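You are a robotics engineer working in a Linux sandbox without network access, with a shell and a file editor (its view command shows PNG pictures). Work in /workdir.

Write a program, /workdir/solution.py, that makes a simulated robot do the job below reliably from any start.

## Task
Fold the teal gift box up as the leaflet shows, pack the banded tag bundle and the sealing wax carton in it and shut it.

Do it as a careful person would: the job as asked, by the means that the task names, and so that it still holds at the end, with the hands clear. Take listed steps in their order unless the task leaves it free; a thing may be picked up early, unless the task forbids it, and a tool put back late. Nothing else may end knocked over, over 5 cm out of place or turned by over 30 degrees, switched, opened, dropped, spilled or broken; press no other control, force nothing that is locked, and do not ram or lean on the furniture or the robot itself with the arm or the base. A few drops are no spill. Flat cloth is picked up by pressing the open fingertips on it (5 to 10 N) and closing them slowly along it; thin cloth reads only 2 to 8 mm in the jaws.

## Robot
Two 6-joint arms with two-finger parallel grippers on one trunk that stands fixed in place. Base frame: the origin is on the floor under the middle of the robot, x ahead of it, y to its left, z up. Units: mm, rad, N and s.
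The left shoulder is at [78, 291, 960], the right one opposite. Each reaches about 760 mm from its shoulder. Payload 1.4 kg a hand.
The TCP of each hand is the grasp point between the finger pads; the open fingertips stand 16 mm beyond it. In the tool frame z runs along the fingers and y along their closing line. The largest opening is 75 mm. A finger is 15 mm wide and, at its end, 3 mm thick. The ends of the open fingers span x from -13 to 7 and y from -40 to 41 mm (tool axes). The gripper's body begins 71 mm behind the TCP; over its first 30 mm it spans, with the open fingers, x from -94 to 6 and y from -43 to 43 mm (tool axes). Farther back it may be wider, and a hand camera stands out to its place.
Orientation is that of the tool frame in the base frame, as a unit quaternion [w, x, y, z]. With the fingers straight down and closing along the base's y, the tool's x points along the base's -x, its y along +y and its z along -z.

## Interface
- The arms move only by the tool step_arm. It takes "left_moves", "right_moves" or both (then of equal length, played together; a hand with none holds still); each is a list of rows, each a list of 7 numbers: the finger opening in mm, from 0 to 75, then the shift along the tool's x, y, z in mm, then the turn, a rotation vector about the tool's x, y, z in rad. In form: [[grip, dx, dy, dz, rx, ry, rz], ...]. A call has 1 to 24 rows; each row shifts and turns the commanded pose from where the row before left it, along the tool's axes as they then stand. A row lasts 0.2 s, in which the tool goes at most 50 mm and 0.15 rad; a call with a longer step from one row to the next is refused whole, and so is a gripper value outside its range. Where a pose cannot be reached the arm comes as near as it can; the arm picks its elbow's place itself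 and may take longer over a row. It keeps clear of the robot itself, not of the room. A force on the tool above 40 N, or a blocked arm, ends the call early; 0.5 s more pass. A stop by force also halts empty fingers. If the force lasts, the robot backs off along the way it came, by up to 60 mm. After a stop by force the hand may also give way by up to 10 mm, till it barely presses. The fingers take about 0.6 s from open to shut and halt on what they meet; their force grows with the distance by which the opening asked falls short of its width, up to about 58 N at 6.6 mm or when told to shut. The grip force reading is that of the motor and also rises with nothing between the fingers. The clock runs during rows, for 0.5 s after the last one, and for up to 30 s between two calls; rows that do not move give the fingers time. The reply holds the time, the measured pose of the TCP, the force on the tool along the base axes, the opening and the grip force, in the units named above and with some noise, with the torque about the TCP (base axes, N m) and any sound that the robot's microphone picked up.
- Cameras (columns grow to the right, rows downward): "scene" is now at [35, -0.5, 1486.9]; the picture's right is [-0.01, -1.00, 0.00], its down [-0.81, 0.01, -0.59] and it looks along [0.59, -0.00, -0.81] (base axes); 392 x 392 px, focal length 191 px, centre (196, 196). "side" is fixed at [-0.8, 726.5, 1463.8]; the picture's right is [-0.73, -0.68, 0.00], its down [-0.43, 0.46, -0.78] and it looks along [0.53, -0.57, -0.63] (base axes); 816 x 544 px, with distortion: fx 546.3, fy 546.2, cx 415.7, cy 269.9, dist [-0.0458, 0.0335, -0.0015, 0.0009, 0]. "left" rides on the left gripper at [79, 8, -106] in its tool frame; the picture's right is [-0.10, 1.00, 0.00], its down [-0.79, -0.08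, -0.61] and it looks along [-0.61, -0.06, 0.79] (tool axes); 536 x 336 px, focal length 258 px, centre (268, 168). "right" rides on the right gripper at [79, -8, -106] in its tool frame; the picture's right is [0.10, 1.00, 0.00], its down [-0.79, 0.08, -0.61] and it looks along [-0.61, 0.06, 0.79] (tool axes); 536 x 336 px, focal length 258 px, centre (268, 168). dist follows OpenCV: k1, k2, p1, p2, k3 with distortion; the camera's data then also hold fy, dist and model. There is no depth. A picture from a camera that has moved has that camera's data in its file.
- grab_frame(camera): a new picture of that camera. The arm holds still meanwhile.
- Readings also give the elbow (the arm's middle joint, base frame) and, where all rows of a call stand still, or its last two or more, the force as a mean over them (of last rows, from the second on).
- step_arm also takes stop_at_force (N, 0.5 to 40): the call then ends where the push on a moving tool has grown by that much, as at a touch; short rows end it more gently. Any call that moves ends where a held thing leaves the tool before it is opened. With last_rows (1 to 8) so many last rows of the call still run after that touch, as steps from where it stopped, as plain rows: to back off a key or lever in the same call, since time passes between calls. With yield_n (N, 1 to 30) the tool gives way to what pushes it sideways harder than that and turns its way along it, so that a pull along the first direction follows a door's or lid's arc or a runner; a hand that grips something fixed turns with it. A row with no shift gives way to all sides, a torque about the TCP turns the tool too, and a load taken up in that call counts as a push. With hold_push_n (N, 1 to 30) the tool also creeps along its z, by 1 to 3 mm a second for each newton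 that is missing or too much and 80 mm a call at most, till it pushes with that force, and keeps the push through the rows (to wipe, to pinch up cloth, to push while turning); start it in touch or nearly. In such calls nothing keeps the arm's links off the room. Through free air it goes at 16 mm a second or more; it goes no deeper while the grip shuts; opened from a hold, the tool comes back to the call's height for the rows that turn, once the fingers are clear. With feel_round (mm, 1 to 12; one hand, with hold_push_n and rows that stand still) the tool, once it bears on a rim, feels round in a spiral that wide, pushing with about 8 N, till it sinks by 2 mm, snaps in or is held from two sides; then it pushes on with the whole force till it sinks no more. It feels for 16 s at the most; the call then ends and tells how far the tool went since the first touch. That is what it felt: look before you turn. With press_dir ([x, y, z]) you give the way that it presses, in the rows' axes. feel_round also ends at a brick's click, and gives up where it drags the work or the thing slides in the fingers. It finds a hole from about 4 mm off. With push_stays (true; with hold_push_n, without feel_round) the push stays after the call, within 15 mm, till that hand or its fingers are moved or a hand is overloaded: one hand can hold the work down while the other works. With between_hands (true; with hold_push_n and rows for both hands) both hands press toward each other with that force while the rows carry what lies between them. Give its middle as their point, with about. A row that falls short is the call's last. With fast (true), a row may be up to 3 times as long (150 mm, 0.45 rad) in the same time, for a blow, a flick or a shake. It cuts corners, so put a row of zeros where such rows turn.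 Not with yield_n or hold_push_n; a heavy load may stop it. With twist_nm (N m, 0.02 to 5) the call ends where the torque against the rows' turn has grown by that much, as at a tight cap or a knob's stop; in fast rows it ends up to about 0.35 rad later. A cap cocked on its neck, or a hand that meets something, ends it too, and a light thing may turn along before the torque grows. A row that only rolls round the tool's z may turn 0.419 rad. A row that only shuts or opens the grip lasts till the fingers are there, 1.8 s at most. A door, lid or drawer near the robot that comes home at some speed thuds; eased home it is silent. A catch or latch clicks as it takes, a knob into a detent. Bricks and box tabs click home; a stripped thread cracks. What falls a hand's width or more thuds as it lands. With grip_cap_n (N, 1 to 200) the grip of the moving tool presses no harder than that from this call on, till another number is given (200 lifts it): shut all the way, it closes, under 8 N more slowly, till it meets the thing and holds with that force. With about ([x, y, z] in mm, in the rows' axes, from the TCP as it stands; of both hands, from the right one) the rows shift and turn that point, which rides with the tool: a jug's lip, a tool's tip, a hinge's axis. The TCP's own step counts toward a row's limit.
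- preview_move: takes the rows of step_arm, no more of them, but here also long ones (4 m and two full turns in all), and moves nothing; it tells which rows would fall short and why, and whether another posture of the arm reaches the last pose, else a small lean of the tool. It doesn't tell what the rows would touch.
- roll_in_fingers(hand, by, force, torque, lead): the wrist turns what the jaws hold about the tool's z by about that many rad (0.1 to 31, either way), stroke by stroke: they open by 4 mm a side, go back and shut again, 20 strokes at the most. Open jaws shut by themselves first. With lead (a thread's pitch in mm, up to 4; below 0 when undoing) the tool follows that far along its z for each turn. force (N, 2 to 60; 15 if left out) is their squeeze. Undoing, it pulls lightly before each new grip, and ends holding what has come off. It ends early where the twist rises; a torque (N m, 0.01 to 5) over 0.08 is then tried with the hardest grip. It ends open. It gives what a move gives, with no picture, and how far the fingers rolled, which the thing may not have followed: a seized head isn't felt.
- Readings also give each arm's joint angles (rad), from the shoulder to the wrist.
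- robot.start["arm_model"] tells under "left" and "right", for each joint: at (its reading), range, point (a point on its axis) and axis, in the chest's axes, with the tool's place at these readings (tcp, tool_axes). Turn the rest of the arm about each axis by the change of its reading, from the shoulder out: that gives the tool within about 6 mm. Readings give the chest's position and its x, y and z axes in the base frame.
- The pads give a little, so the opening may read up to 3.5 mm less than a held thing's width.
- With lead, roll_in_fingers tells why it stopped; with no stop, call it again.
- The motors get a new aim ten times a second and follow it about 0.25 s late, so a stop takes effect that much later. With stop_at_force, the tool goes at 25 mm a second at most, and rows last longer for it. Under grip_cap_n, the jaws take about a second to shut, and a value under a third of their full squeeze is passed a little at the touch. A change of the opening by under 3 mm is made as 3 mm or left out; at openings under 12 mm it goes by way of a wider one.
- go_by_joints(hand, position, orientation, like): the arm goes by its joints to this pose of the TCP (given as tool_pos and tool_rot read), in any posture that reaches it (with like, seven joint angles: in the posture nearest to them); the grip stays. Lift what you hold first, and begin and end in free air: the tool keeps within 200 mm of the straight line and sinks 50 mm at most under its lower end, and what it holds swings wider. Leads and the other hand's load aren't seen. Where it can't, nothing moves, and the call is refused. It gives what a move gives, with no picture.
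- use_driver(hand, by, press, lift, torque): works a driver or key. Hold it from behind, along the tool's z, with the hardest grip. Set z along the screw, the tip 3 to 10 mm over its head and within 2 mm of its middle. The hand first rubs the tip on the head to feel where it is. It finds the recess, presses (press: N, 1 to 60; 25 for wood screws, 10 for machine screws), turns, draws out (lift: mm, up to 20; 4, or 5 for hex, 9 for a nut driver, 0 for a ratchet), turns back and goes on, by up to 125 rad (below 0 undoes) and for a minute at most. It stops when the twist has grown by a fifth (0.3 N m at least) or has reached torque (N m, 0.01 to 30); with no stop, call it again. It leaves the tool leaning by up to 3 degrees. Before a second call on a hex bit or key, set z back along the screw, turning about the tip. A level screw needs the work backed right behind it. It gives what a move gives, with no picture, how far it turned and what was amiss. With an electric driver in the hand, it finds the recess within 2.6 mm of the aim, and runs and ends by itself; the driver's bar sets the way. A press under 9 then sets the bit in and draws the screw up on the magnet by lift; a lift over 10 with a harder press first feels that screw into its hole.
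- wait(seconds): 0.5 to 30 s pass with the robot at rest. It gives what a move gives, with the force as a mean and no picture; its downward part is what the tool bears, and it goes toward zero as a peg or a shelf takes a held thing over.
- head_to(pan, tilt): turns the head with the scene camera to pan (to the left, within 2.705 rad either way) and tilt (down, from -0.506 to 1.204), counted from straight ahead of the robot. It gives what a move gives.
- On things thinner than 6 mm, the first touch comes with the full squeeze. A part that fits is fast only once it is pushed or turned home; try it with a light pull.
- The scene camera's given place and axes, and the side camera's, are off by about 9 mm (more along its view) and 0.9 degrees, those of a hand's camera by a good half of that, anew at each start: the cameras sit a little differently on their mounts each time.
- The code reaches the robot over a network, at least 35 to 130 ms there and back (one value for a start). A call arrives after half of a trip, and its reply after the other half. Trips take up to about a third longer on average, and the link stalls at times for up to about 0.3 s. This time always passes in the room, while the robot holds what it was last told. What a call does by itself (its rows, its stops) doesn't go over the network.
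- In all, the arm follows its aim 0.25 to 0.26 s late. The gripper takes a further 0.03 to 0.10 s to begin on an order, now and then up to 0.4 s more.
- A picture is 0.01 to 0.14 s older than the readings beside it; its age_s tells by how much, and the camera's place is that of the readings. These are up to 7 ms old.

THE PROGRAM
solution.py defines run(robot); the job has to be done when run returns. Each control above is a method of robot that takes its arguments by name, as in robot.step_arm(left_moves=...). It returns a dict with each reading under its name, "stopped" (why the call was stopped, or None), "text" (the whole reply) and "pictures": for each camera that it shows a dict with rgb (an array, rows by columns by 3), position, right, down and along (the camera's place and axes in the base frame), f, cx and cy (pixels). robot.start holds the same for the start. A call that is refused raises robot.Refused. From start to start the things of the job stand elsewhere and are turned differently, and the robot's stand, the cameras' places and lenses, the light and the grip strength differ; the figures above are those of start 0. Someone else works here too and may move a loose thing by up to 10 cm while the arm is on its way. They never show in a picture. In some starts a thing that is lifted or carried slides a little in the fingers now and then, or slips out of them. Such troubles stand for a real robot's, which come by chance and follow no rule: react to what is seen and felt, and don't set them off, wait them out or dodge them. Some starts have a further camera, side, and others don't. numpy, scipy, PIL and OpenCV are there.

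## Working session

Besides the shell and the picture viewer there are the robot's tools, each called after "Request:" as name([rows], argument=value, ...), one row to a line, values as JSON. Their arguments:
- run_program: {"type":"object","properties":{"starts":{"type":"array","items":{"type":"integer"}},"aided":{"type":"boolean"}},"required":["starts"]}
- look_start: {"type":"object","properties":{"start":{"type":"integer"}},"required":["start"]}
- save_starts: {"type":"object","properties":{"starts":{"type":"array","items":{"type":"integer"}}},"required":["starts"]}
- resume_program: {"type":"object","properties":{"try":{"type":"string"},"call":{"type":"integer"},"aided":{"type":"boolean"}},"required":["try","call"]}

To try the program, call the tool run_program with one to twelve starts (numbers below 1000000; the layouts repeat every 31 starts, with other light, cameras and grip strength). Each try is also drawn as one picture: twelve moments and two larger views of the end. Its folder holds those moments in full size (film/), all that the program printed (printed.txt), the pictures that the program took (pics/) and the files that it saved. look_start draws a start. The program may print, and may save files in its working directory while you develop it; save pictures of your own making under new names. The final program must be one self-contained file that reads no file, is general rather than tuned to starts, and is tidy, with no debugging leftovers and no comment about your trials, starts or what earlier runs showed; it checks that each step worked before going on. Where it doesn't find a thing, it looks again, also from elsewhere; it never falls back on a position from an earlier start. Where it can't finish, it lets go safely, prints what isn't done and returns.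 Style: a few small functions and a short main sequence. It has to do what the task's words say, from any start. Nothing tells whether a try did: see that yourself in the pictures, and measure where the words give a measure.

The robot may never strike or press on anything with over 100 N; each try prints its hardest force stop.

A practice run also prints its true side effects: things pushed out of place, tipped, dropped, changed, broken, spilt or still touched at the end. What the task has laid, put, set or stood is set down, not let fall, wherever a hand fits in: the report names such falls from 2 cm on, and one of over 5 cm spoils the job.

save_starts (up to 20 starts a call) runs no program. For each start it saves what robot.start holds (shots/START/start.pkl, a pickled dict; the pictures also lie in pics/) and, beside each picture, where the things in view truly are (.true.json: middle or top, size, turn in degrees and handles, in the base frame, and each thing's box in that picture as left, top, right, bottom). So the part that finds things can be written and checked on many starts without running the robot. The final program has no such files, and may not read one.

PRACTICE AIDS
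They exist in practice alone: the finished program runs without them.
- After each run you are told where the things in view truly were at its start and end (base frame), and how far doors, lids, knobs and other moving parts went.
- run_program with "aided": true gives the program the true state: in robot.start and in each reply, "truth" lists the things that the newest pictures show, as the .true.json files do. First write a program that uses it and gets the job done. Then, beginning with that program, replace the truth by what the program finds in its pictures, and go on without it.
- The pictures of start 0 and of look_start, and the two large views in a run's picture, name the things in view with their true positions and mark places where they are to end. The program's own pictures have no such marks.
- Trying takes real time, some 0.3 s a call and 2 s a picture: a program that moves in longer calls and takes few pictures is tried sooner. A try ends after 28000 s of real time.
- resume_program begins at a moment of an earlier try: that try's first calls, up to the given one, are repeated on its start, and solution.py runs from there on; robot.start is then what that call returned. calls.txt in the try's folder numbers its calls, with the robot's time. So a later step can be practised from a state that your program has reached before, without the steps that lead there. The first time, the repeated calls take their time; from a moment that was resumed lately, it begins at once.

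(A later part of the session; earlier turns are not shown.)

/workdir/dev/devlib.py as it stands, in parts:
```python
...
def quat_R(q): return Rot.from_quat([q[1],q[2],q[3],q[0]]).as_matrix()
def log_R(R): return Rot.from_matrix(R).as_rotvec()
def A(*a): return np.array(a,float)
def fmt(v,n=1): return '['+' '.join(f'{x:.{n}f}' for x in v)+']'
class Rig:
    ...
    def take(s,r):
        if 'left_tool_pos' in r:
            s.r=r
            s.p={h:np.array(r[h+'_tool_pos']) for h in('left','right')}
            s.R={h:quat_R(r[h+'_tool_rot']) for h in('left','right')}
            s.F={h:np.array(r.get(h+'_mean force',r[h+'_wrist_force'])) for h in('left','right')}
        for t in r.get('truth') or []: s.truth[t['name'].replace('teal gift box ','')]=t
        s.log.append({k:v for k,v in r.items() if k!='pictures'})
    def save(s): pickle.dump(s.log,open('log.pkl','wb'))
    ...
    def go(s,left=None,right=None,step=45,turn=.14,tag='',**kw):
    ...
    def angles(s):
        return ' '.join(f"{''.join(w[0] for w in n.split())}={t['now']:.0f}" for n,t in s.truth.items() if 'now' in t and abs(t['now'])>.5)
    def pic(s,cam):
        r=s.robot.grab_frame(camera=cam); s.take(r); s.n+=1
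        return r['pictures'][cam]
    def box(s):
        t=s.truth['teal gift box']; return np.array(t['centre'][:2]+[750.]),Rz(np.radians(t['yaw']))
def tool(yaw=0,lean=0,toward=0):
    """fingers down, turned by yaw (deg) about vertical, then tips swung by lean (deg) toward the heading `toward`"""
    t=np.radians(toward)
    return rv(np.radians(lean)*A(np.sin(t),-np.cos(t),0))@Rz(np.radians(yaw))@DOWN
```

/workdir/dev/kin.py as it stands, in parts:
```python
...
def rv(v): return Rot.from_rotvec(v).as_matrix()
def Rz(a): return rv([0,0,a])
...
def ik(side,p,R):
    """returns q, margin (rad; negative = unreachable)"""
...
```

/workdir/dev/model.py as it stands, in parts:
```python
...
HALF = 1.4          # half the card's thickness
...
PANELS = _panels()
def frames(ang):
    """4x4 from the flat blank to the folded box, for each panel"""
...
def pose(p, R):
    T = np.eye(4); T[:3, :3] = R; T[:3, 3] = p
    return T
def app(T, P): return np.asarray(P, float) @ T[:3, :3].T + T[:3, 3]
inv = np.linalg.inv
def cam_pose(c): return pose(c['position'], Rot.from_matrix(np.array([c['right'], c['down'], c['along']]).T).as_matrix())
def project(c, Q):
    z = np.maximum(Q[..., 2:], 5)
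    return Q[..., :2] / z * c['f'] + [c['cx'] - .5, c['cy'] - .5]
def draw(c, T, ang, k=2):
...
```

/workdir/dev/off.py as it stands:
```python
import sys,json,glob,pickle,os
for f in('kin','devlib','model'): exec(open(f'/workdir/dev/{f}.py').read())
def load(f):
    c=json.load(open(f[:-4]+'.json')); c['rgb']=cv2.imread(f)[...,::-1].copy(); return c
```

View /workdir/v/a.png

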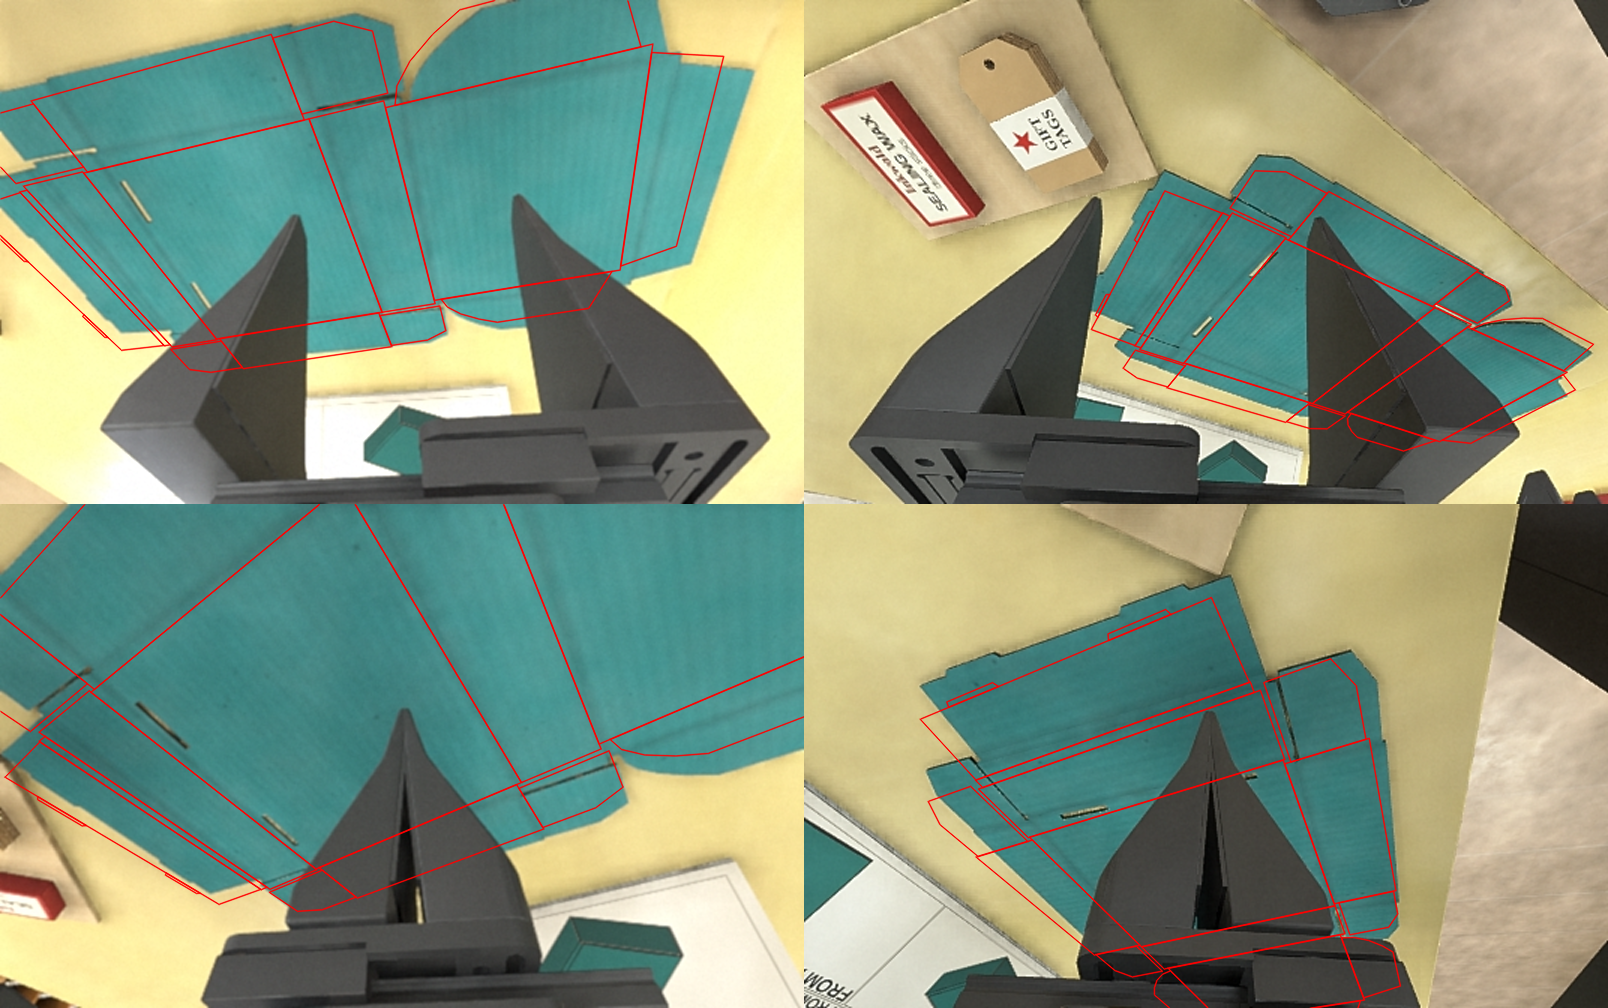

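```bash
cd /workdir; cat > dev/fit.py <<'E'
from scipy.ndimage import map_coordinates
def tealness(rgb):
    r, g, b = cv2.split(cv2.GaussianBlur(rgb.astype(np.float32), (0, 0), .6))
    return (np.minimum(g, 1.15 * b) - r) / (g + 25)
def _edge_samples(step=5):
    out = {}
    for n, (_, _, _, poly) in PANELS.items():
        poly = np.array(poly, float); pts = []
        for a, b in zip(poly, np.roll(poly, -1, 0)):
            L = np.linalg.norm(b - a); k = int(round(L / step))
            pts += [[*(a + (b - a) * (i + .5) / k), *((b - a) / L)] for i in range(k)]
        out[n] = np.array(pts)
    return out
SAMPLES = _edge_samples()
def lineage(n): return [] if n == 'base' else [n] + lineage(PANELS[n][0])
def outline(c, T, ang):
    """sample points of the silhouette: camera-frame points, picture normals, panel names"""
    H, W = c['rgb'].shape[:2]; mask = np.zeros((H, W), np.uint8); X, N, names = [], [], []
    for n, F in frames(ang).items():
        M = T @ F; side = np.sign(-M[:3, 3] @ M[:3, 2]); s = SAMPLES[n]; poly = np.array(PANELS[n][3], float)
        for z in (-HALF, HALF):
            Q = app(M, np.c_[np.r_[poly, s[:, :2]], np.full(len(poly) + len(s), z)]); Q = Q[Q[:, 2] > 15]
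            if len(Q) > 2: cv2.fillConvexPoly(mask, cv2.convexHull(np.round(project(c, Q) * 16).astype(np.int32)), 1, 8, 4)
        Q = app(M, np.c_[s[:, :2], np.full(len(s), side * HALF)])
        t = project(c, Q + s[:, 2:] @ M[:3, :2].T) - project(c, Q)
        X.append(Q); N.append(side * np.c_[-t[:, 1], t[:, 0]] / (np.linalg.norm(t, axis=1)[:, None] + 1e-9)); names += [n] * len(s)
    X, N, names = np.vstack(X), np.vstack(N), np.array(names); x = project(c, X)
    ok = (X[:, 2] > 20) & (x > 2).all(1) & (x < [W - 3, H - 3]).all(1)
    o = np.clip(np.round(x + N * (1.5 + 3 * c['f'] / np.maximum(X[:, 2:], 20))), 0, [W - 1, H - 1]).astype(int)
    o2 = np.clip(np.round(x + N * (2.5 + 6 * c['f'] / np.maximum(X[:, 2:], 20))), 0, [W - 1, H - 1]).astype(int)
    ok &= (mask[o[:, 1], o[:, 0]] == 0) & (mask[o2[:, 1], o2[:, 0]] == 0)
    return X[ok], N[ok], names[ok]
def edge_offsets(c, x, N, reach):
    """how far along each normal the teal ends against a bright ground (nan where it doesn't)"""
    if 'teal' not in c: c['teal'] = tealness(c['rgb']); c['lum'] = c['rgb'].max(2).astype(np.float32)
    s = np.arange(-reach - 4, reach + 4.1, .5); P = x[:, None] + s[None, :, None] * N[:, None]
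    t = map_coordinates(c['teal'], [P[..., 1], P[..., 0]], order=1, cval=np.nan)
    L = map_coordinates(c['lum'], [P[..., 1], P[..., 0]], order=1, cval=0)
    inner, outer = t[:, 2:-13], t[:, 15:]; lvl = inner * .4
    a, b = t[:, 7:-8], t[:, 8:-7]
    hit = (inner > .15) & (a >= lvl) & (b < lvl) & (outer < .02) & (L[:, 15:] > .75 * L[:, 2:-13])
    d = np.where(hit, s[7:-8] + .5 * (a - lvl) / np.where(hit, a - b, 1), np.inf)
    d = d[np.arange(len(d)), np.abs(d).argmin(1)]
    return np.where(np.isfinite(d), d, np.nan)
def fit(c, T0, ang0, free=(), about=(0, 0, 145), sig_r=.07, sig_t=15, sig_a=15, reaches=(50, 40, 30, 20, 14, 10, 7, 5, 4, 3, 3)):
    T, ang, about = T0.copy(), dict(ang0), np.array(about, float); tot = np.zeros(6 + len(free))
    prior = 1 / np.r_[[sig_r] * 3, [sig_t] * 3, [np.radians(sig_a)] * len(free)] ** 2
    for reach in reaches:
        X, N, names = outline(c, T, ang); d = edge_offsets(c, project(c, X), N, reach); ok = np.isfinite(d)
        seen = len(X); X, N, names, d = X[ok], N[ok], names[ok], d[ok]
        G = np.c_[N, -(N * X[:, :2]).sum(1) / X[:, 2]] * c['f'] / X[:, 2:]
        J = [np.cross(X - about, G), G]; F = frames(ang)
        for n in free:
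            M = T @ F[n]; p = app(M, [*PANELS[n][1], HALF]); a = M[:3, :2] @ PANELS[n][2]
            J.append(((np.cross(a, X - p) * G).sum(1) * [n in lineage(m) for m in names])[:, None])
        J = np.hstack(J); step = np.zeros(len(tot)); sc = max(reach / 4, .7)
        for _ in range(4):
            w = 1 / (1 + ((d - J @ step) / sc) ** 2) / (2 * sc) ** 2
            Hs = J.T @ (J * w[:, None]) + np.diag(prior); step = np.linalg.solve(Hs, J.T @ (w * d) - prior * tot)
        tot += step; R = rv(step[:3]); T = pose(about - R @ about + step[3:6], R) @ T
        for n, a in zip(free, step[6:]): ang[n] = ang.get(n, 0) + np.degrees(a)
    res = d - J @ step
    return T, ang, dict(n=len(d), seen=seen, good=int((abs(res) < 1).sum()), rms=float(np.sqrt(np.mean(np.minimum(res ** 2, 4)))) if len(d) else 9, cov=inv(Hs), res=res, X=X, names=names, N=N)
E
sed -i "s/for f in('kin','devlib','model')/for f in('kin','devlib','model','fit')/" dev/off.py
cd dev; python3 - <<'E'
from off import *
d='/workdir/runs/005_start29/pics/'
log=pickle.load(open(d+'../log.pkl','rb'))
B=pose([431,63,751.4],Rz(np.radians(7)))
ims=[]
for f in('000_left','002_left','006_left','000_right','003_right','007_right','009_right','019_right'):
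    c=load(d+f+'.png'); C=cam_pose(c); t0=time.time()
    T,ang,I=fit(c,inv(C)@B,{})
    Ct=B@inv(T); E=Ct@inv(C); h=f[4:]
    tip=app(C,inv(pose([79,8 if h=='left' else -8,-106],np.eye(3)))[:3,3]*0+[0,-12,145])
    print(f,I['n'],I['seen'],I['good'],round(I['rms'],2),'rot',fmt(np.degrees(log_R(E[:3,:3]))),'tip',fmt(tip,0),'err',fmt(app(E,tip)-tip),'sd',fmt(np.sqrt(np.diag(I['cov']))[3:6]),round(time.time()-t0,2))
    ims.append(draw(c,T,{},1.5))
cv2.imwrite('/workdir/v/a.png',np.vstack([np.hstack(ims[1:3]),np.hstack(ims[4:6])]))
E
```

```text
000_left 218 245 217 0.28 rot [-2.6 -2.8 2.3] tip [284 431 998] err [1.2 -3.8 -1.4] sd [1.0 1.5 1.0] 0.11
002_left 249 310 232 0.48 rot [-2.8 -0.3 2.2] tip [326 200 886] err [0.9 -3.3 -3.5] sd [0.5 0.5 0.2] 0.12
006_left 138 179 121 0.58 rot [-2.4 0.4 2.6] tip [400 129 817] err [0.4 -2.4 -3.4] sd [1.5 0.6 0.4] 0.1
000_right 177 208 165 0.53 rot [-1.3 -4.2 2.4] tip [326 -218 979] err [3.5 2.6 -1.9] sd [1.2 2.6 1.8] 0.1
003_right 238 336 230 0.38 rot [-0.1 -4.3 2.6] tip [299 -150 886] err [4.8 6.5 -4.6] sd [0.5 0.8 1.1] 0.13
007_right 177 262 168 0.41 rot [0.3 -3.8 2.6] tip [377 -112 816] err [4.7 8.7 -3.6] sd [0.4 0.4 0.4] 0.11
009_right 220 220 215 0.3 rot [-0.5 -5.5 1.6] tip [329 -98 888] err [1.6 3.5 1.6] sd [1.0 1.2 2.1] 0.1
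019_right 80 104 71 0.68 rot [-0.7 -3.3 3.0] tip [447 -198 867] err [6.5 2.7 -3.3] sd [3.3 5.0 4.4] 0.08
```

View /workdir/v/a.png

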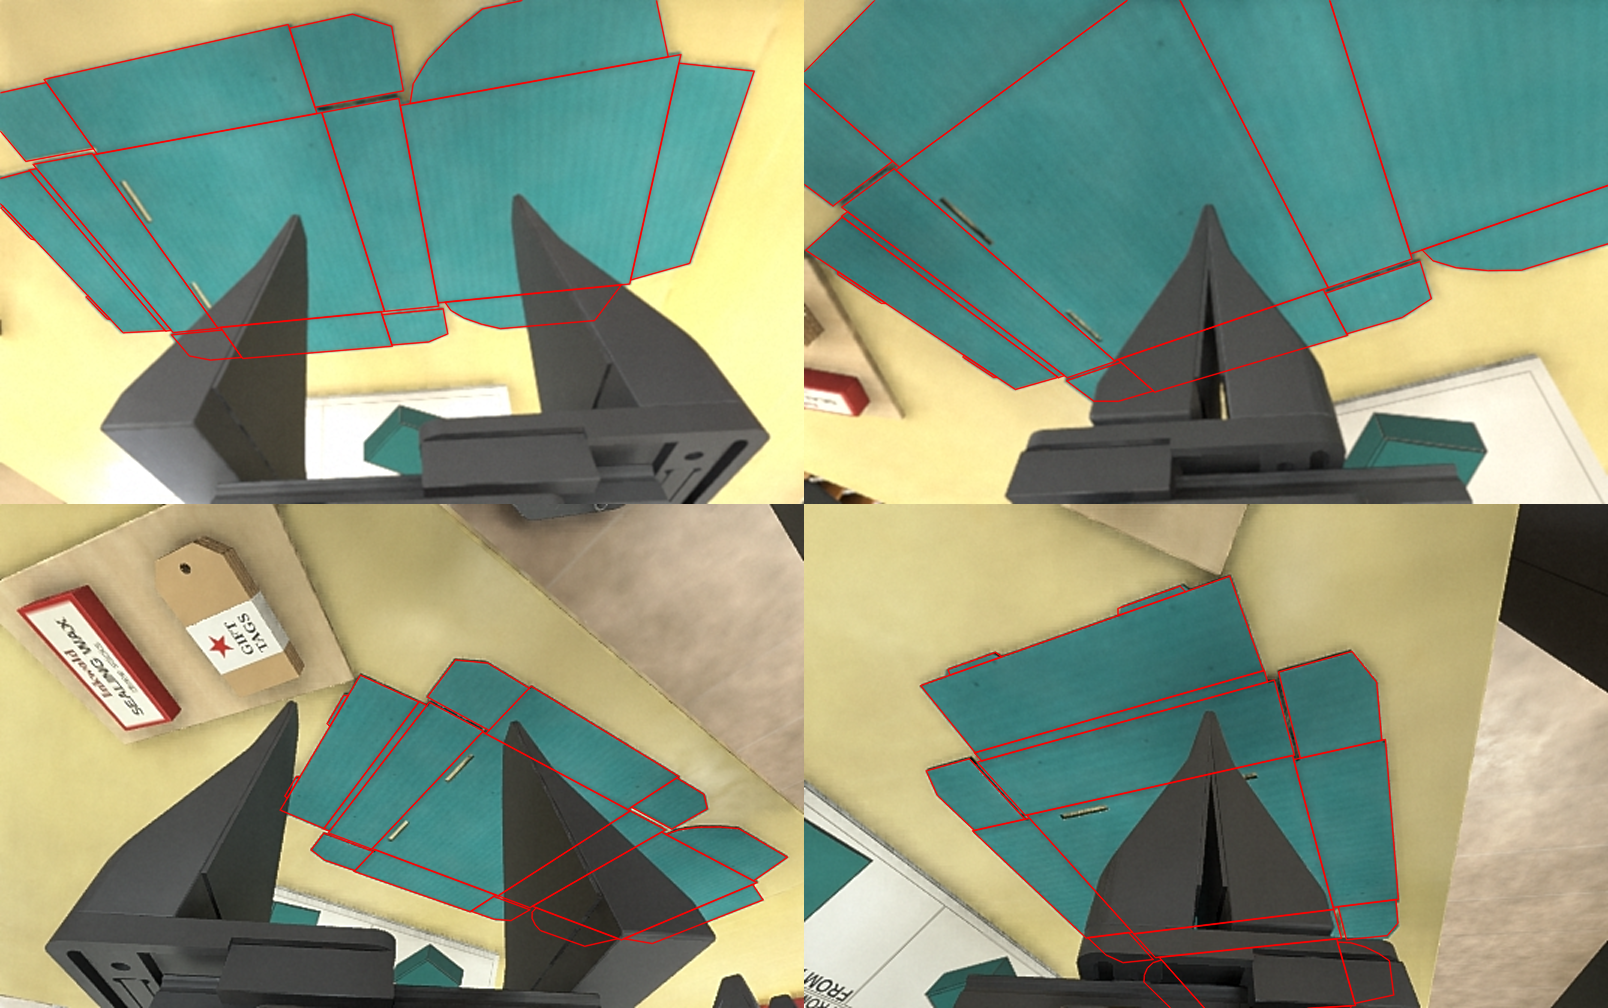

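```bash
cd /workdir/dev; python3 - <<'E'
from off import *
crops=[]
for i in range(12):
    s=pickle.load(open(f'/workdir/shots/{i}/start.pkl','rb'))
    for h in('left','right'):
        c=s['pictures'][h]; Tt=pose(s[h+'_tool_pos'],quat_R(s[h+'_tool_rot'])); M=inv(cam_pose(c))@Tt
        if i<2: print(h,np.round(inv(M),3))
        for sg in(-1,1):
            x=project(c,app(M,[7,sg*39,16])); x0=np.round(x).astype(int)
            im=c['rgb'][x0[1]-15:x0[1]+25,x0[0]-20:x0[0]+20,::-1]; im=cv2.resize(im,None,fx=4,fy=4,interpolation=cv2.INTER_NEAREST)
            for P in([7,sg*37.5,16],[7,sg*40.5,16],[-8,sg*37.5,16],[7,sg*37.5,0]):
                y=(project(c,app(M,P))-x0+[20.5,15.5])*4; cv2.circle(im,tuple(int(v) for v in y),2,(0,0,255),-1)
            crops.append(im)
cv2.imwrite('/workdir/v/a.png',np.vstack([np.hstack(crops[i:i+8]) for i in range(0,48,8)]))
E
```

```text
left [[-9.80000e-02 -7.88000e-01 -6.08000e-01  8.01760e+01]
 [ 9.95000e-01 -7.80000e-02 -5.90000e-02  7.06400e+00]
 [-1.00000e-03 -6.11000e-01  7.92000e-01 -1.06555e+02]
 [ 0.00000e+00  0.00000e+00  0.00000e+00  1.00000e+00]]
right [[ 9.80000e-02 -7.87000e-01 -6.09000e-01  7.94870e+01]
 [ 9.95000e-01  7.60000e-02  6.20000e-02 -7.14700e+00]
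 [-2.00000e-03 -6.12000e-01  7.91000e-01 -1.06211e+02]
 [ 0.00000e+00  0.00000e+00  0.00000e+00  1.00000e+00]]
left [[-9.80000e-02 -7.88000e-01 -6.08000e-01  7.82610e+01]
 [ 9.95000e-01 -7.80000e-02 -5.90000e-02  7.33200e+00]
 [-1.00000e-03 -6.11000e-01  7.92000e-01 -1.06234e+02]
 [ 0.00000e+00  0.00000e+00  0.00000e+00  1.00000e+00]]
right [[ 9.60000e-02 -7.87000e-01 -6.09000e-01  8.00090e+01]
 [ 9.95000e-01  7.70000e-02  5.90000e-02 -7.46800e+00]
 [ 0.00000e+00 -6.12000e-01  7.91000e-01 -1.05867e+02]
 [ 0.00000e+00  0.00000e+00  0.00000e+00  1.00000e+00]]
```

View /workdir/v/a.png

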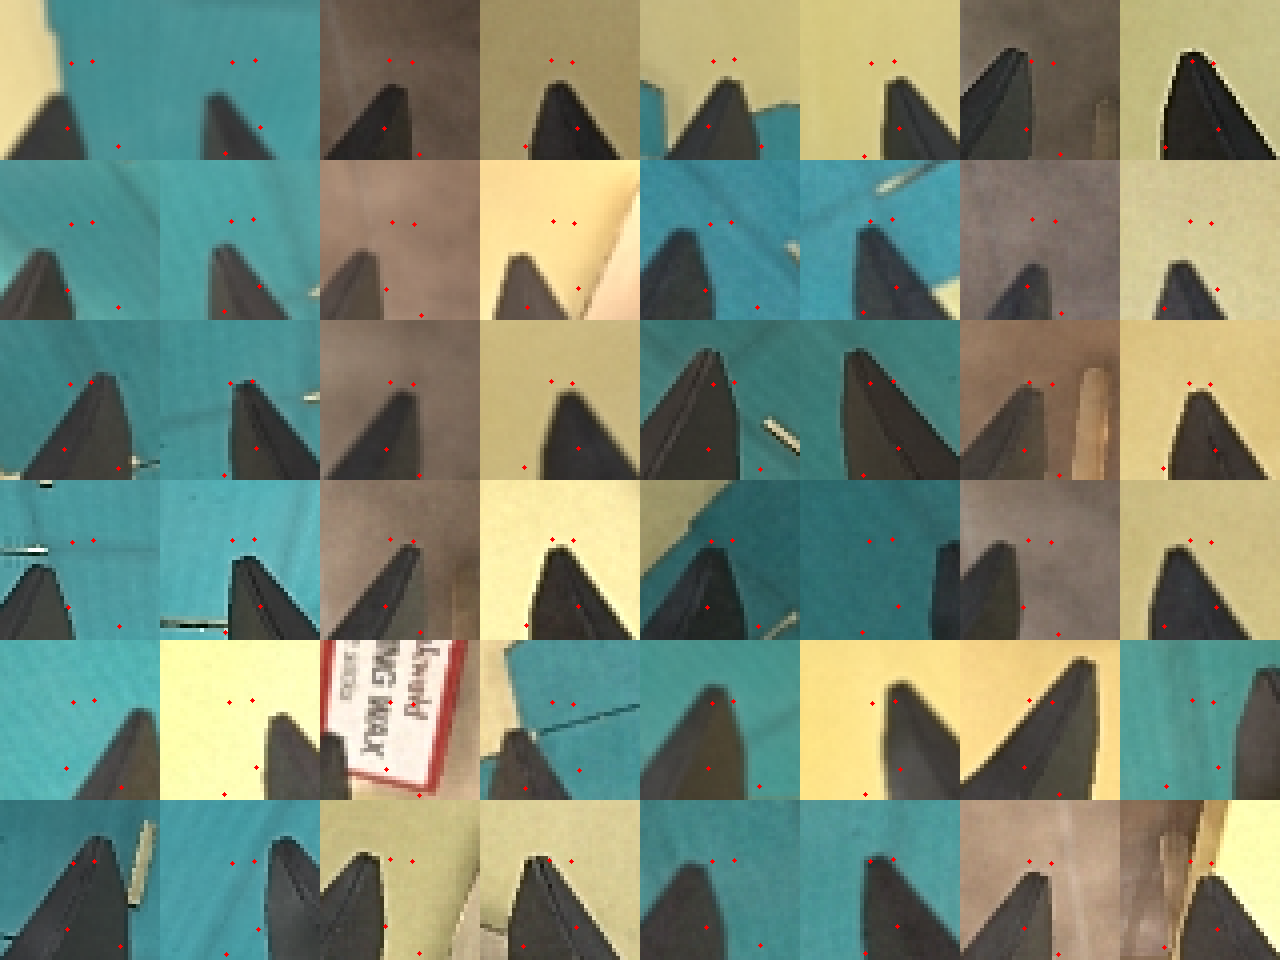

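```bash
cd /workdir/dev; cat > fing.py <<'E'
from off import *
MOUNT={h:pose([79.3,7.3*s,-106.2],Rot.from_matrix(np.array([[-.098*s,-.788,-.608],[.995,-.077*s,-.06*s],[0,-.611,.792]])).as_matrix()) for h,s in(('left',1),('right',-1))}
def finger_pts(outer,inner):
    P,Tn=[],[]
    for sg in(-1,1):
        poly=np.array(outer[::-1]+inner)*[1,sg,1]
        for k,(a,b) in enumerate(zip(poly[:-1],poly[1:])):
            n=max(2,int(np.linalg.norm(b-a)/2.5))
            for i in range(n): P.append(a+(b-a)*(i+.5)/n); Tn.append((b-a)*sg/np.linalg.norm(b-a))
    return np.array(P),np.array(Tn)
def fit_mount(c,M0,P,Tn):
    G=cv2.GaussianBlur(c['rgb'][...,1].astype(np.float32),(0,0),.7); T=inv(M0); tot=np.zeros(6)
    prior=1/np.r_[[.008]*3,[5]*3]**2
    for reach in(24,20,14,10,7,5,3,3):
        X=app(T,P); x=project(c,X); t=project(c,app(T,P+Tn))-x; N=np.c_[-t[:,1],t[:,0]]/np.linalg.norm(t,axis=1)[:,None]
        s=np.arange(-reach-1,reach+1.1,.25); Q=x[:,None]+s[None,:,None]*N[:,None]
        g=map_coordinates(G,[Q[...,1],Q[...,0]],order=1,mode='nearest'); e=(g[:,8:]-g[:,:-8]); rel=e/(g[:,:-8]+30)
        k=rel.argmax(1); i=np.arange(len(k)); near=abs(np.arange(e.shape[1])-k[:,None])<=8
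        w=np.maximum(e*near-.5*(e*near).max(1)[:,None],0)+1e-9; d=(w*s[4:-4]).sum(1)/w.sum(1); ok=rel[i,k]>.2
        Gm=np.c_[N,-(N*X[:,:2]).sum(1)/X[:,2]]*c['f']/X[:,2:]; J=np.hstack([np.cross(X,Gm),Gm]); step=np.zeros(6); sc=max(reach/4,.6)
        for _ in range(4):
            w=ok/(1+((d-J@step)/sc)**2)/(2*sc)**2; step=np.linalg.solve(J.T@(J*w[:,None])+np.diag(prior),J.T@(w*d)-prior*tot)
        tot+=step; T=pose(step[3:],rv(step[:3]))@T
    return inv(T),d-J@step,ok,tot,N,X
if __name__=='__main__':
    pics=[(h,pickle.load(open(f'/workdir/shots/{i}/start.pkl','rb'))['pictures'][h]) for i in range(31) for h in('left','right')]
    from scipy.optimize import least_squares
    zo=[16,8,-4,-16,-28,-40]; zi=[16,8,-4,-16,-28,-40]
    par=np.array([5.,40,41.5,44.5,48,52,56, -7,-15,-25,-35,-45,-55])
    def mk(par): return [(par[0],y,z) for y,z in zip(par[1:7],zo)],[(par[0],37.5,16)]+[(x,37.5,z) for x,z in zip(par[7:],zi)]
    for it in range(8):
        P,Tn=finger_pts(*mk(par)); R=[fit_mount(c,MOUNT[h],P,Tn) for h,c in pics]
        good=[r for r in R if (r[2]&(abs(r[1])<1.5)).mean()>.55]
        # joint step: shape + per-picture pose with prior
        base=P; Jp=[]
        for k in range(len(par)):
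            q=par.copy(); q[k]+=.01; P2=finger_pts(*mk(q))[0]; Jp.append((P2-base)/.01 if len(P2)==len(P) else base*0)
        Hh=np.eye(len(par))*.05; b=np.zeros(len(par)); prior=1/np.r_[[.008]*3,[5]*3]**2
        for M,d,ok,tot,N,X in good:
            Gm=np.c_[N,-(N*X[:,:2]).sum(1)/X[:,2]]*258.4/X[:,2:]; J=np.hstack([np.cross(X,Gm),Gm]); S=np.array([((j@M[:3,:3])*Gm).sum(1) for j in Jp]).T
            w=ok/(1+(d/1.)**2)/1.44; A_=J.T@(J*w[:,None])+np.diag(prior); B_=J.T@(S*w[:,None])
            Hh+=S.T@(S*w[:,None])-B_.T@inv(A_)@B_; b+=S.T@(w*d)-B_.T@inv(A_)@(J.T@(w*d)-prior*tot)
        par=par+np.linalg.solve(Hh,b); T=np.array([r[3] for r in good])
        print(len(good),fmt(par),'mean',fmt(T.mean(0)*[57,57,57,1,1,1],2),'sd',fmt(T.std(0)*[57,57,57,1,1,1],2),np.median([np.median(abs(r[1])) for r in good]).round(2))
    ims=[]
    for (h,c),r in list(zip(pics,R))[:6]:
        im=cv2.resize(c['rgb'][100:320,90:450,::-1],None,fx=1.5,fy=1.5)
        for x in project(c,r[5]): cv2.circle(im,tuple(int(v) for v in (x+.5-[90,100])*1.5),1,(0,0,255),-1)
        ims.append(im)
    cv2.imwrite('/workdir/v/a.png',np.vstack([np.hstack(ims[:3]),np.hstack(ims[3:])]))
E
python3 fing.py
```

```text
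62 [5.6 40.7 42.0 44.5 47.8 52.9 57.7 -3.9 -12.0 -20.7 -28.2 -36.4 -45.5] mean [-0.32 -0.00 0.01 -0.58 0.10 -5.31] sd [0.08 0.11 0.17 3.08 3.23 5.10] 0.9
62 [7.2 40.2 41.6 43.5 46.9 52.1 57.0 -3.6 -11.3 -20.5 -28.0 -36.0 -44.7] mean [0.05 0.02 0.06 -0.59 0.89 -2.11] sd [0.14 0.13 0.25 3.16 3.34 5.15] 0.21
62 [7.4 40.1 41.6 43.4 46.8 52.0 56.9 -3.5 -11.3 -20.4 -28.0 -35.9 -44.5] mean [-0.06 0.01 0.05 -0.59 1.53 -2.01] sd [0.16 0.14 0.26 3.12 3.31 5.17] 0.16
62 [7.4 40.0 41.6 43.4 46.7 52.0 56.9 -3.5 -11.3 -20.4 -28.0 -35.9 -44.5] mean [-0.08 0.01 0.05 -0.59 1.56 -1.98] sd [0.16 0.14 0.26 3.11 3.31 5.17] 0.16
62 [7.4 40.0 41.6 43.4 46.7 52.0 56.8 -3.5 -11.2 -20.4 -28.0 -35.9 -44.5] mean [-0.08 0.01 0.05 -0.59 1.57 -1.97] sd [0.16 0.14 0.26 3.11 3.31 5.17] 0.16
62 [7.4 40.0 41.6 43.4 46.7 52.0 56.8 -3.5 -11.2 -20.4 -28.0 -35.9 -44.5] mean [-0.08 0.01 0.05 -0.59 1.57 -1.96] sd [0.16 0.14 0.26 3.11 3.31 5.17] 0.16
62 [7.4 40.0 41.6 43.4 46.7 51.9 56.8 -3.5 -11.2 -20.4 -28.0 -35.9 -44.5] mean [-0.08 0.01 0.05 -0.59 1.57 -1.96] sd [0.16 0.14 0.26 3.11 3.31 5.17] 0.16
62 [7.4 40.0 41.6 43.4 46.7 51.9 56.8 -3.5 -11.2 -20.4 -28.0 -35.9 -44.5] mean [-0.08 0.01 0.05 -0.59 1.57 -1.96] sd [0.16 0.14 0.26 3.11 3.31 5.17] 0.16
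```

View /workdir/v/a.png

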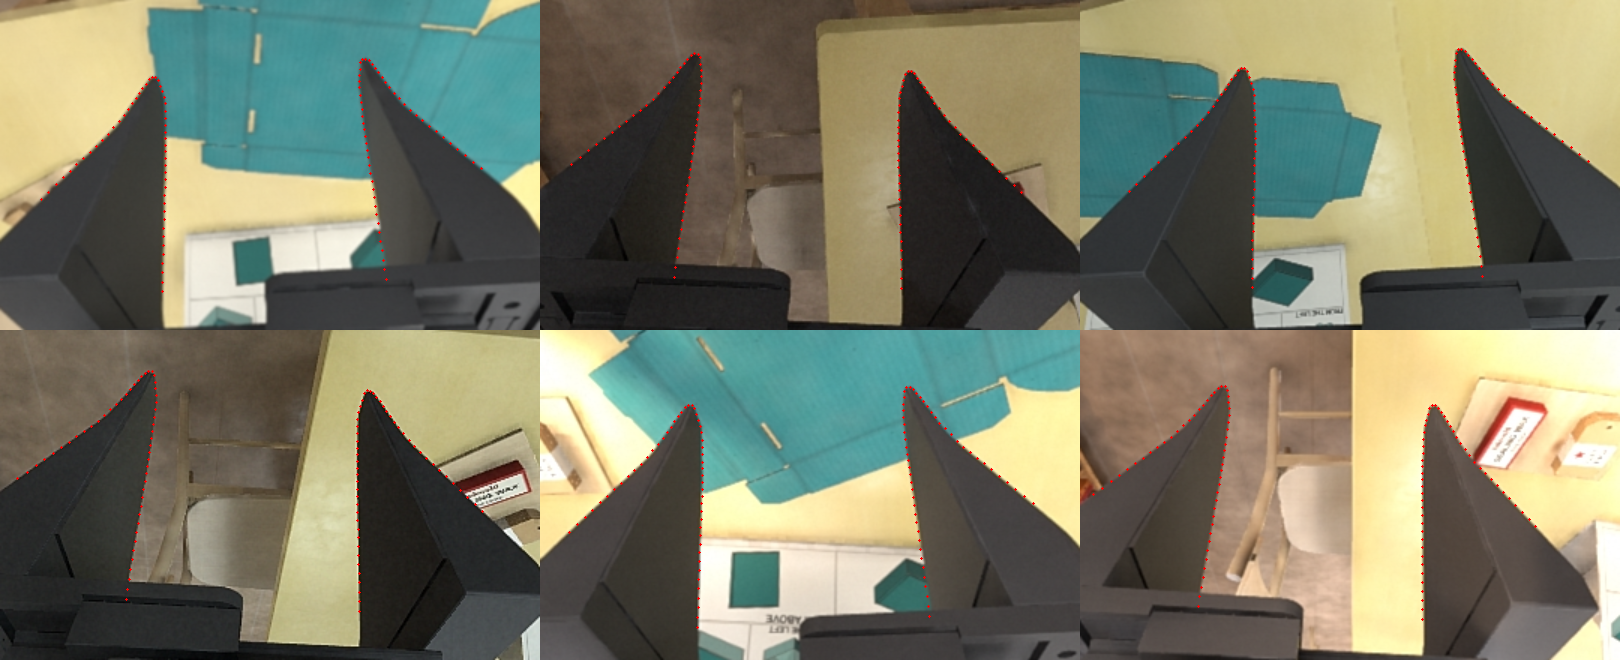

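```bash
cd /workdir
cat > dev/mount.py <<'E'
MOUNT = {h: pose([79.3, 7.3 * s, -106.2], Rot.from_matrix([[-.098 * s, -.788, -.608], [.995, -.077 * s, -.06 * s], [0, -.611, .792]]).as_matrix())
         for h, s in (('left', 1), ('right', -1))}
FINGER = np.array([(7.4, 56.8, -42.5), (7.4, 51.9, -30.5), (7.4, 46.7, -18.5), (7.4, 43.4, -6.5), (7.4, 41.6, 5.5), (7.4, 40, 13.5), (7.4, 37.5, 13.5),
                   (-3.5, 37.5, 13.5), (-11.2, 37.5, 5.5), (-20.4, 37.5, -6.5), (-28, 37.5, -18.5), (-35.9, 37.5, -30.5), (-44.5, 37.5, -42.5)])
def fit_mount(c, h):
    P, Tn = [], []
    for sg in (-1, 1):
        for a, b in zip(FINGER[:-1] * [1, sg, 1], FINGER[1:] * [1, sg, 1]):
            n = max(2, int(np.linalg.norm(b - a) / 2.5))
            P += [a + (b - a) * (i + .5) / n for i in range(n)]; Tn += [(b - a) * sg / np.linalg.norm(b - a)] * n
    P, Tn = np.array(P), np.array(Tn)
    G = cv2.GaussianBlur(c['rgb'][..., 1].astype(np.float32), (0, 0), .7); T = inv(MOUNT[h]); tot = np.zeros(6)
    prior = 1 / np.r_[[.008] * 3, [5] * 3] ** 2
    for reach in (24, 20, 14, 10, 7, 5, 3, 3):
        X = app(T, P); x = project(c, X); t = project(c, app(T, P + Tn)) - x; N = np.c_[-t[:, 1], t[:, 0]] / np.linalg.norm(t, axis=1)[:, None]
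        s = np.arange(-reach - 1, reach + 1.1, .25); Q = x[:, None] + s[None, :, None] * N[:, None]
        g = map_coordinates(G, [Q[..., 1], Q[..., 0]], order=1, mode='nearest'); e = g[:, 8:] - g[:, :-8]; rel = e / (g[:, :-8] + 30)
        k = rel.argmax(1); near = abs(np.arange(e.shape[1]) - k[:, None]) <= 8
        w = np.maximum(e * near - .5 * (e * near).max(1)[:, None], 0) + 1e-9; d = (w * s[4:-4]).sum(1) / w.sum(1); ok = rel.max(1) > .2
        Gm = np.c_[N, -(N * X[:, :2]).sum(1) / X[:, 2]] * c['f'] / X[:, 2:]; J = np.hstack([np.cross(X, Gm), Gm]); step = np.zeros(6); sc = max(reach / 4, .6)
        for _ in range(4):
            w = ok / (1 + ((d - J @ step) / sc) ** 2) / (2 * sc) ** 2; step = np.linalg.solve(J.T @ (J * w[:, None]) + np.diag(prior), J.T @ (w * d) - prior * tot)
        tot += step; T = pose(step[3:], rv(step[:3])) @ T
    return inv(T), float(np.mean(ok & (abs(d - J @ step) < 1)))
E
cat > dev/vrig.py <<'E'
import os
SHORT={'left side':'near','right side':'far','front wall':'front','wall top':'top','inner wall':'inner','back wall':'back','lid':'lid','lid flap':'flap',
 'left front ear':'near_front_ear','right front ear':'far_front_ear','left back ear':'near_back_ear','right back ear':'far_back_ear','left lid wing':'near_wing','right lid wing':'far_wing'}
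TIP=15
class V(Rig):
    """aided rig: box pose and angles from truth, hand error from vision"""
    def __init__(s,robot,state=None):
        Rig.__init__(s,robot)
        if state: s.__dict__.update(pickle.load(open(state,'rb'))); s.take(robot.start); return
        s.M={h:fit_mount(robot.start['pictures'][h],h)[0] for h in('left','right')}
        s.dp={h:np.zeros(3) for h in s.M}; s.dR={h:np.eye(3) for h in s.M}
        s.setB()
    def mark(s):
        pickle.dump({k:s.__dict__[k] for k in('M','dp','dR','B','cmd','grip','n','truth')},open(f'state{s.n}.pkl','wb')); print('MARK',s.n)
    def setB(s):
        p,R=s.box(); s.B=pose(p+[0,0,HALF],R)
    def ang(s): return {SHORT[n]:t['now'] for n,t in s.truth.items() if n in SHORT}
    def true(s,h): return pose(s.p[h]+s.dp[h],s.dR[h]@s.R[h])
    def at(s,h,pt=(0,0,TIP)): return app(inv(s.B)@s.true(h),pt)+[0,0,HALF]
    def look(s,h,use=True,pt=(0,0,TIP)):
        c=s.pic(h); s.setB()
        T,_,I=fit(c,inv(s.true(h)@s.M[h])@s.B,s.ang(),sig_r=.05,sig_t=6)
        X=s.B@inv(s.M[h]@T); dp=X[:3,3]-s.p[h]; dR=X[:3,:3]@s.R[h].T
        if use: s.dp[h]=dp; s.dR[h]=dR
        print(f"  look {h[0]} {I['good']}/{I['seen']} dp{fmt(dp)} dR{fmt(np.degrees(log_R(dR)))} sd{fmt(np.sqrt(np.diag(I['cov']))[3:6])} at{fmt(app(inv(s.B)@X,pt)+[0,0,HALF])}")
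        cv2.imwrite(f'fit{s.n:03d}_{h}.png',draw(c,T,s.ang(),1))
    def w(s,h,P,R,g=None,pt=(0,0,TIP)):
        """waypoint: tool point pt at box-frame P (z above the table), orientation R in the box frame"""
        Rw=s.B[:3,:3]@R; p=app(s.B,A(*P)-[0,0,HALF])-Rw@A(*pt)
        out=(p-s.dp[h],s.dR[h].T@Rw,g)
        m=ik(h,out[0],out[1])
        if m[1]<0: print('   UNREACHABLE',h,P,fmt(m[0],2))
        return out
E
sed -i "s/for f in('kin','devlib','model','fit')/for f in('kin','devlib','model','fit','mount','vrig')/" dev/off.py
cat > dev/build.sh <<'E'
#!/bin/bash
cd /workdir; cat dev/kin.py dev/devlib.py dev/model.py dev/fit.py dev/mount.py dev/vrig.py "$@" > solution.py; python3 -m py_compile solution.py && echo built
E
cat > dev/e2.py <<'E'
def run(robot):
    g=V(robot); t=time.time()
    try: main(g)
    finally: g.save(); print('real',time.time()-t)
def main(g):
    L,R='left','right'
    RH=tool(50,20,50); RL=tool(-90,20,0); pad=(0,-37.5,TIP)
    print(RL@[0,-1,0])
    g.go(left=[g.w(L,(-160,40,100),RL,75,pad)],right=[g.w(R,(40,-50,100),RH,0)])
    g.look(L);g.look(R)
    g.go(left=[g.w(L,(-160,40,20),RL,75,pad)],right=[g.w(R,(40,-50,20),RH,0)])
    g.look(L,pt=pad);g.look(R)
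    for z in(3,-3,-9):
        g.go(right=[g.w(R,(40,-50,z),RH,0)],step=10,tag=f'hold{z}'); g.look(R,False)
    g.go(left=[g.w(L,(-160,40,-4),RL,75,pad)],step=10); g.look(L,False,pad)
    g.mark()
    g.go(left=[g.w(L,(-139,40,-3),RL,75,pad)],step=5); g.look(L,False,pad)
    def arc(a,r=45): return g.w(L,(-94-r*np.cos(np.radians(a)),40,r*np.sin(np.radians(a))-1),RL,75,pad)
    g.go(left=[arc(5),arc(10),arc(15)],step=5); g.pic('side');g.look(L,False,pad)
    g.go(left=[arc(25),arc(35)],step=5); g.pic('side');g.look(L,False,pad)
    g.mark()
    for u in(-110,-96,-130,-80,-125,-65,-120):
        g.go(left=[g.w(L,(u,40,25),RL,75,pad)],step=10,tag=f'u{u}')
    g.pic('side');g.look(L,False,pad)
    g.take(g.robot.wait(seconds=3)); print(g.angles())
E
dev/build.sh dev/e2.py
```

```text
built
```

```bash
cd /workdir/dev; python3 -c "
from off import *
print(tool(-90,20,0).round(2))"
```

```text
[[-0.    0.94  0.34]
 [ 1.    0.    0.  ]
 [-0.    0.34 -0.94]]
```

Request:
run_program(starts=[29], aided=true)

```text
start 29: the program ran to its end; ended at 30 s after 32 calls; force stops 0; side effects: gift box is still touched; picture: runs/006_start29/film.png
truly, at the start (base frame, mm): teal gift box middle [431.0, 63.0, 751.0], turned 7.0 degrees; banded tag bundle middle [380.0, -225.0, 764.0], turned -121.0 degrees; teal gift box inside top [430.0, 65.0, 753.0], turned 7.0 degrees; sealing wax carton middle [463.0, -281.0, 764.0], turned -128.0 degrees; small order board middle [422.0, -253.0, 753.0], turned -124.0 degrees; teal gift box lid flap middle [391.0, 383.0, 751.0], turned to 0.0 degrees (shut 90.0, open 0.0); teal gift box left front ear middle [326.0, -63.0, 751.0], turned to -0.0 degrees (shut 90.0, open 0.0); teal gift box inner wall middle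 [451.0, -105.0, 751.0], turned to 0.0 degrees (shut 90.0, open 0.0); teal gift box wall top middle [448.0, -77.0, 751.0], turned to -0.0 degrees (shut 90.0, open 0.0); teal gift box left lid wing middle [295.0, 271.0, 751.0], turned to 0.0 degrees (shut 90.0, open 0.0); teal gift box front wall middle [444.0, -48.0, 751.0], turned to -0.0 degrees (shut 90.0, open 0.0); teal gift box lid middle [404.0, 281.0, 751.0], turned to 0.0 degrees (shut 90.0, open 0.0); teal gift box left side middle [312.0, 49.0, 751.0], turned to 0.0 degrees (shut 90.0, open 0.0); teal gift box right lid wing middle [512.0, 298.0, 751.0], turned to 0.0 degrees (shut 90.0, open 0.0); teal gift box left back ear middle [298.0, 160.0, 751.0], turned to 0.0 degrees (shut 90.0, open 0.0); teal gift box right front ear middle [563.0, -34.0, 751.0], turned to -0.0 degrees (shut 90.0, open 0.0)
truly, at the end (base frame, mm): teal gift box middle [431.0, 63.0, 751.0], turned 7.0 degrees; banded tag bundle middle [380.0, -225.0, 764.0], turned -121.0 degrees; teal gift box inside top [431.0, 65.0, 753.0], turned 7.0 degrees; sealing wax carton middle [463.0, -281.0, 764.0], turned -128.0 degrees; teal gift box left side middle [312.0, 49.0, 752.0], turned to 0.0 degrees (shut 90.0, open 0.0); teal gift box front wall middle [445.0, -48.0, 752.0], turned to 0.0 degrees (shut 90.0, open 0.0); teal gift box left back ear middle [299.0, 160.0, 752.0], turned to 0.0 degrees (shut 90.0, open 0.0); teal gift box wall top middle [448.0, -77.0, 752.0], turned to -0.0 degrees (shut 90.0, open 0.0); teal gift box right side middle [550.0, 78.0, 751.0], turned to 0.0 degrees (shut 90.0, open 0.0); teal gift box right front ear middle [563.0, -34.0, 752.0], turned to 0.0 degrees (shut 90.0, open 0.0); teal gift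 box inner wall middle [452.0, -105.0, 752.0], turned to -0.0 degrees (shut 90.0, open 0.0); teal gift box back wall middle [417.0, 175.0, 751.0], turned to -0.0 degrees (shut 90.0, open 0.0); teal gift box left front ear middle [326.0, -63.0, 752.0], turned to 0.0 degrees (shut 90.0, open 0.0); teal gift box right back ear middle [536.0, 189.0, 752.0], turned to 0.0 degrees (shut 90.0, open 0.0); teal gift box left lid wing middle [295.0, 271.0, 751.0], turned to 0.0 degrees (shut 90.0, open 0.0); teal gift box lid middle [404.0, 281.0, 751.0], turned to 0.0 degrees (shut 90.0, open 0.0)
truly, parts that move: teal gift box lid flap turns from 90 (shut) to 0 (open) degrees: 0 at the start, 0 to 0 on the way, 0 at the end; teal gift box left front ear turns from 90 (shut) to 0 (open) degrees: -0 at the start, -0 to -0 on the way, 0 at the end; teal gift box inner wall turns from 90 (shut) to 0 (open) degrees: 0 at the start, 0 to 0 on the way, -0 at the end; teal gift box wall top turns from 90 (shut) to 0 (open) degrees: -0 at the start, -0 to -0 on the way, -0 at the end; teal gift box left lid wing turns from 90 (shut) to 0 (open) degrees: 0 at the start, 0 to 0 on the way, 0 at the end; teal gift box front wall turns from 90 (shut) to 0 (open) degrees: -0 at the start, -0 to -0 on the way, 0 at the end; teal gift box lid turns from 90 (shut) to 0 (open) degrees: 0 at the start, 0 to 0 on the way, 0 at the end; teal gift box left side turns from 90 (shut) to 0 (open) degrees: 0 at the start, 0 to 0 on the way, 0 at the end
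8 1.6 2.1] at[-132.3 45.1 108.5]
  look r 148/168 dp[2.1 5.7 1.2] dR[-0.1 -4.4 1.6] sd[1.4 1.1 2.3] at[42.4 -47.7 105.4]
4 4.4  l p[303.4 79.9 804.8] e[1.3 -3.6 3.7] er[-0.9 0.2 0.2] F[0.1 0.6 2.1] g75.0  
4 4.4  r p[471.5 11.7 787.4] e[-0.4 3.4 4.6] er[-0.1 -0.7 0.3] F[3.6 3.4 0.5] g0.0  
  look l 103/174 dp[-3.2 5.3 -5.0] dR[-2.5 2.3 1.6] sd[0.5 1.6 1.9] at[-157.4 37.4 23.1]
  look r 109/172 dp[0.4 8.5 0.4] dR[-0.3 -4.5 1.9] sd[1.5 0.8 1.0] at[38.8 -43.6 23.7]
7 5.9 hold3 r p[475.6 8.3 774.8] e[2.0 2.9 8.1] er[0.2 -0.8 0.0] F[-0.9 -0.9 2.4] g0.0  
  look r 106/170 dp[-0.2 8.8 1.0] dR[-0.3 -4.4 1.9] sd[1.5 0.7 1.1] at[42.0 -47.0 11.8]
9 6.9 hold-3 r p[475.4 8.3 768.7] e[1.8 2.9 8.0] er[0.1 -0.7 -0.0] F[-1.0 0.0 2.5] g0.0  
  look r 105/172 dp[-0.0 8.5 0.8] dR[-0.3 -4.4 2.0] sd[1.9 0.7 1.3] at[41.8 -47.3 5.5]
11 8.0 hold-9 r p[475.3 8.3 768.4] e[1.7 2.9 13.7] er[0.1 -0.7 -0.0] F[0.2 0.4 4.6] g0.0  
  look r 106/171 dp[0.1 8.5 1.1] dR[-0.2 -4.4 2.0] sd[1.9 0.7 1.3] at[41.9 -47.3 5.4]
13 9.5  l p[301.6 79.2 784.3] e[1.2 -2.3 6.4] er[-0.6 0.2 0.1] F[-0.6 -1.1 4.3] g74.8  
  look l 65/164 dp[-2.9 6.8 -5.7] dR[-2.7 2.2 1.4] sd[0.7 2.8 2.5] at[-158.7 38.7 1.8]
MARK 14
15 11.4  l p[310.7 82.3 782.6] e[-10.5 -1.8 3.7] er[-1.0 2.5 -0.1] F[-5.4 1.5 6.3] g75.0  
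  look l 62/165 dp[-4.7 6.7 -4.2] dR[-2.7 2.4 1.3] sd[1.0 2.7 3.2] at[-152.2 40.9 2.9]
17 13.0  l p[317.8 84.6 787.3] e[-4.9 0.3 -5.3] er[-0.1 1.4 0.0] F[-0.4 -0.3 -1.8] g75.0  
  look l 66/171 dp[-3.9 6.3 -5.5] dR[-2.8 2.2 1.4] sd[0.9 2.1 2.7] at[-143.6 42.0 5.6]
20 14.8  l p[325.0 86.1 800.5] e[-4.3 1.0 -6.2] er[-0.0 1.1 0.0] F[-0.4 -0.4 -1.6] g75.0  
  look l 75/179 dp[-4.1 4.8 -5.5] dR[-2.7 2.2 1.3] sd[0.7 1.7 2.3] at[-136.5 41.3 18.6]
MARK 22
23 16.5 u-110 l p[347.5 86.9 808.9] e[-2.5 -0.7 2.0] er[-0.5 -0.0 0.1] F[-3.8 4.2 0.7] g75.0  
24 17.5 u-96 l p[362.7 89.8 809.4] e[-1.2 0.5 2.5] er[-0.2 -0.4 0.2] F[-3.1 2.6 1.2] g75.0  
25 18.9 u-130 l p[330.7 84.6 804.5] e[0.6 -0.6 -2.4] er[-0.1 0.6 -0.2] F[1.9 -2.1 -0.5] g75.0  
26 20.6 u-80 l p[378.8 91.9 809.9] e[-1.0 0.6 3.0] er[-0.2 -0.4 0.2] F[-3.4 1.8 0.3] g75.0  
27 22.2 u-125 l p[334.3 85.2 804.6] e[-0.8 -0.6 -2.3] er[0.1 0.8 -0.2] F[3.2 -2.5 -1.4] g75.0  
28 24.0 u-65 l p[384.1 91.1 809.6] e[-10.5 -2.0 2.7] er[0.0 -0.1 -0.4] F[-5.0 2.4 0.9] g75.0  
29 25.9 u-120 l p[334.4 86.5 804.0] e[-5.7 0.1 -2.9] er[0.3 0.9 -0.2] F[2.6 -3.0 -1.2] g75.0  
  look l 81/183 dp[-2.9 5.3 -5.6] dR[-2.7 2.1 1.5] sd[0.6 1.5 2.0] at[-125.7 41.0 21.9]

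real 155.40646290779114
```

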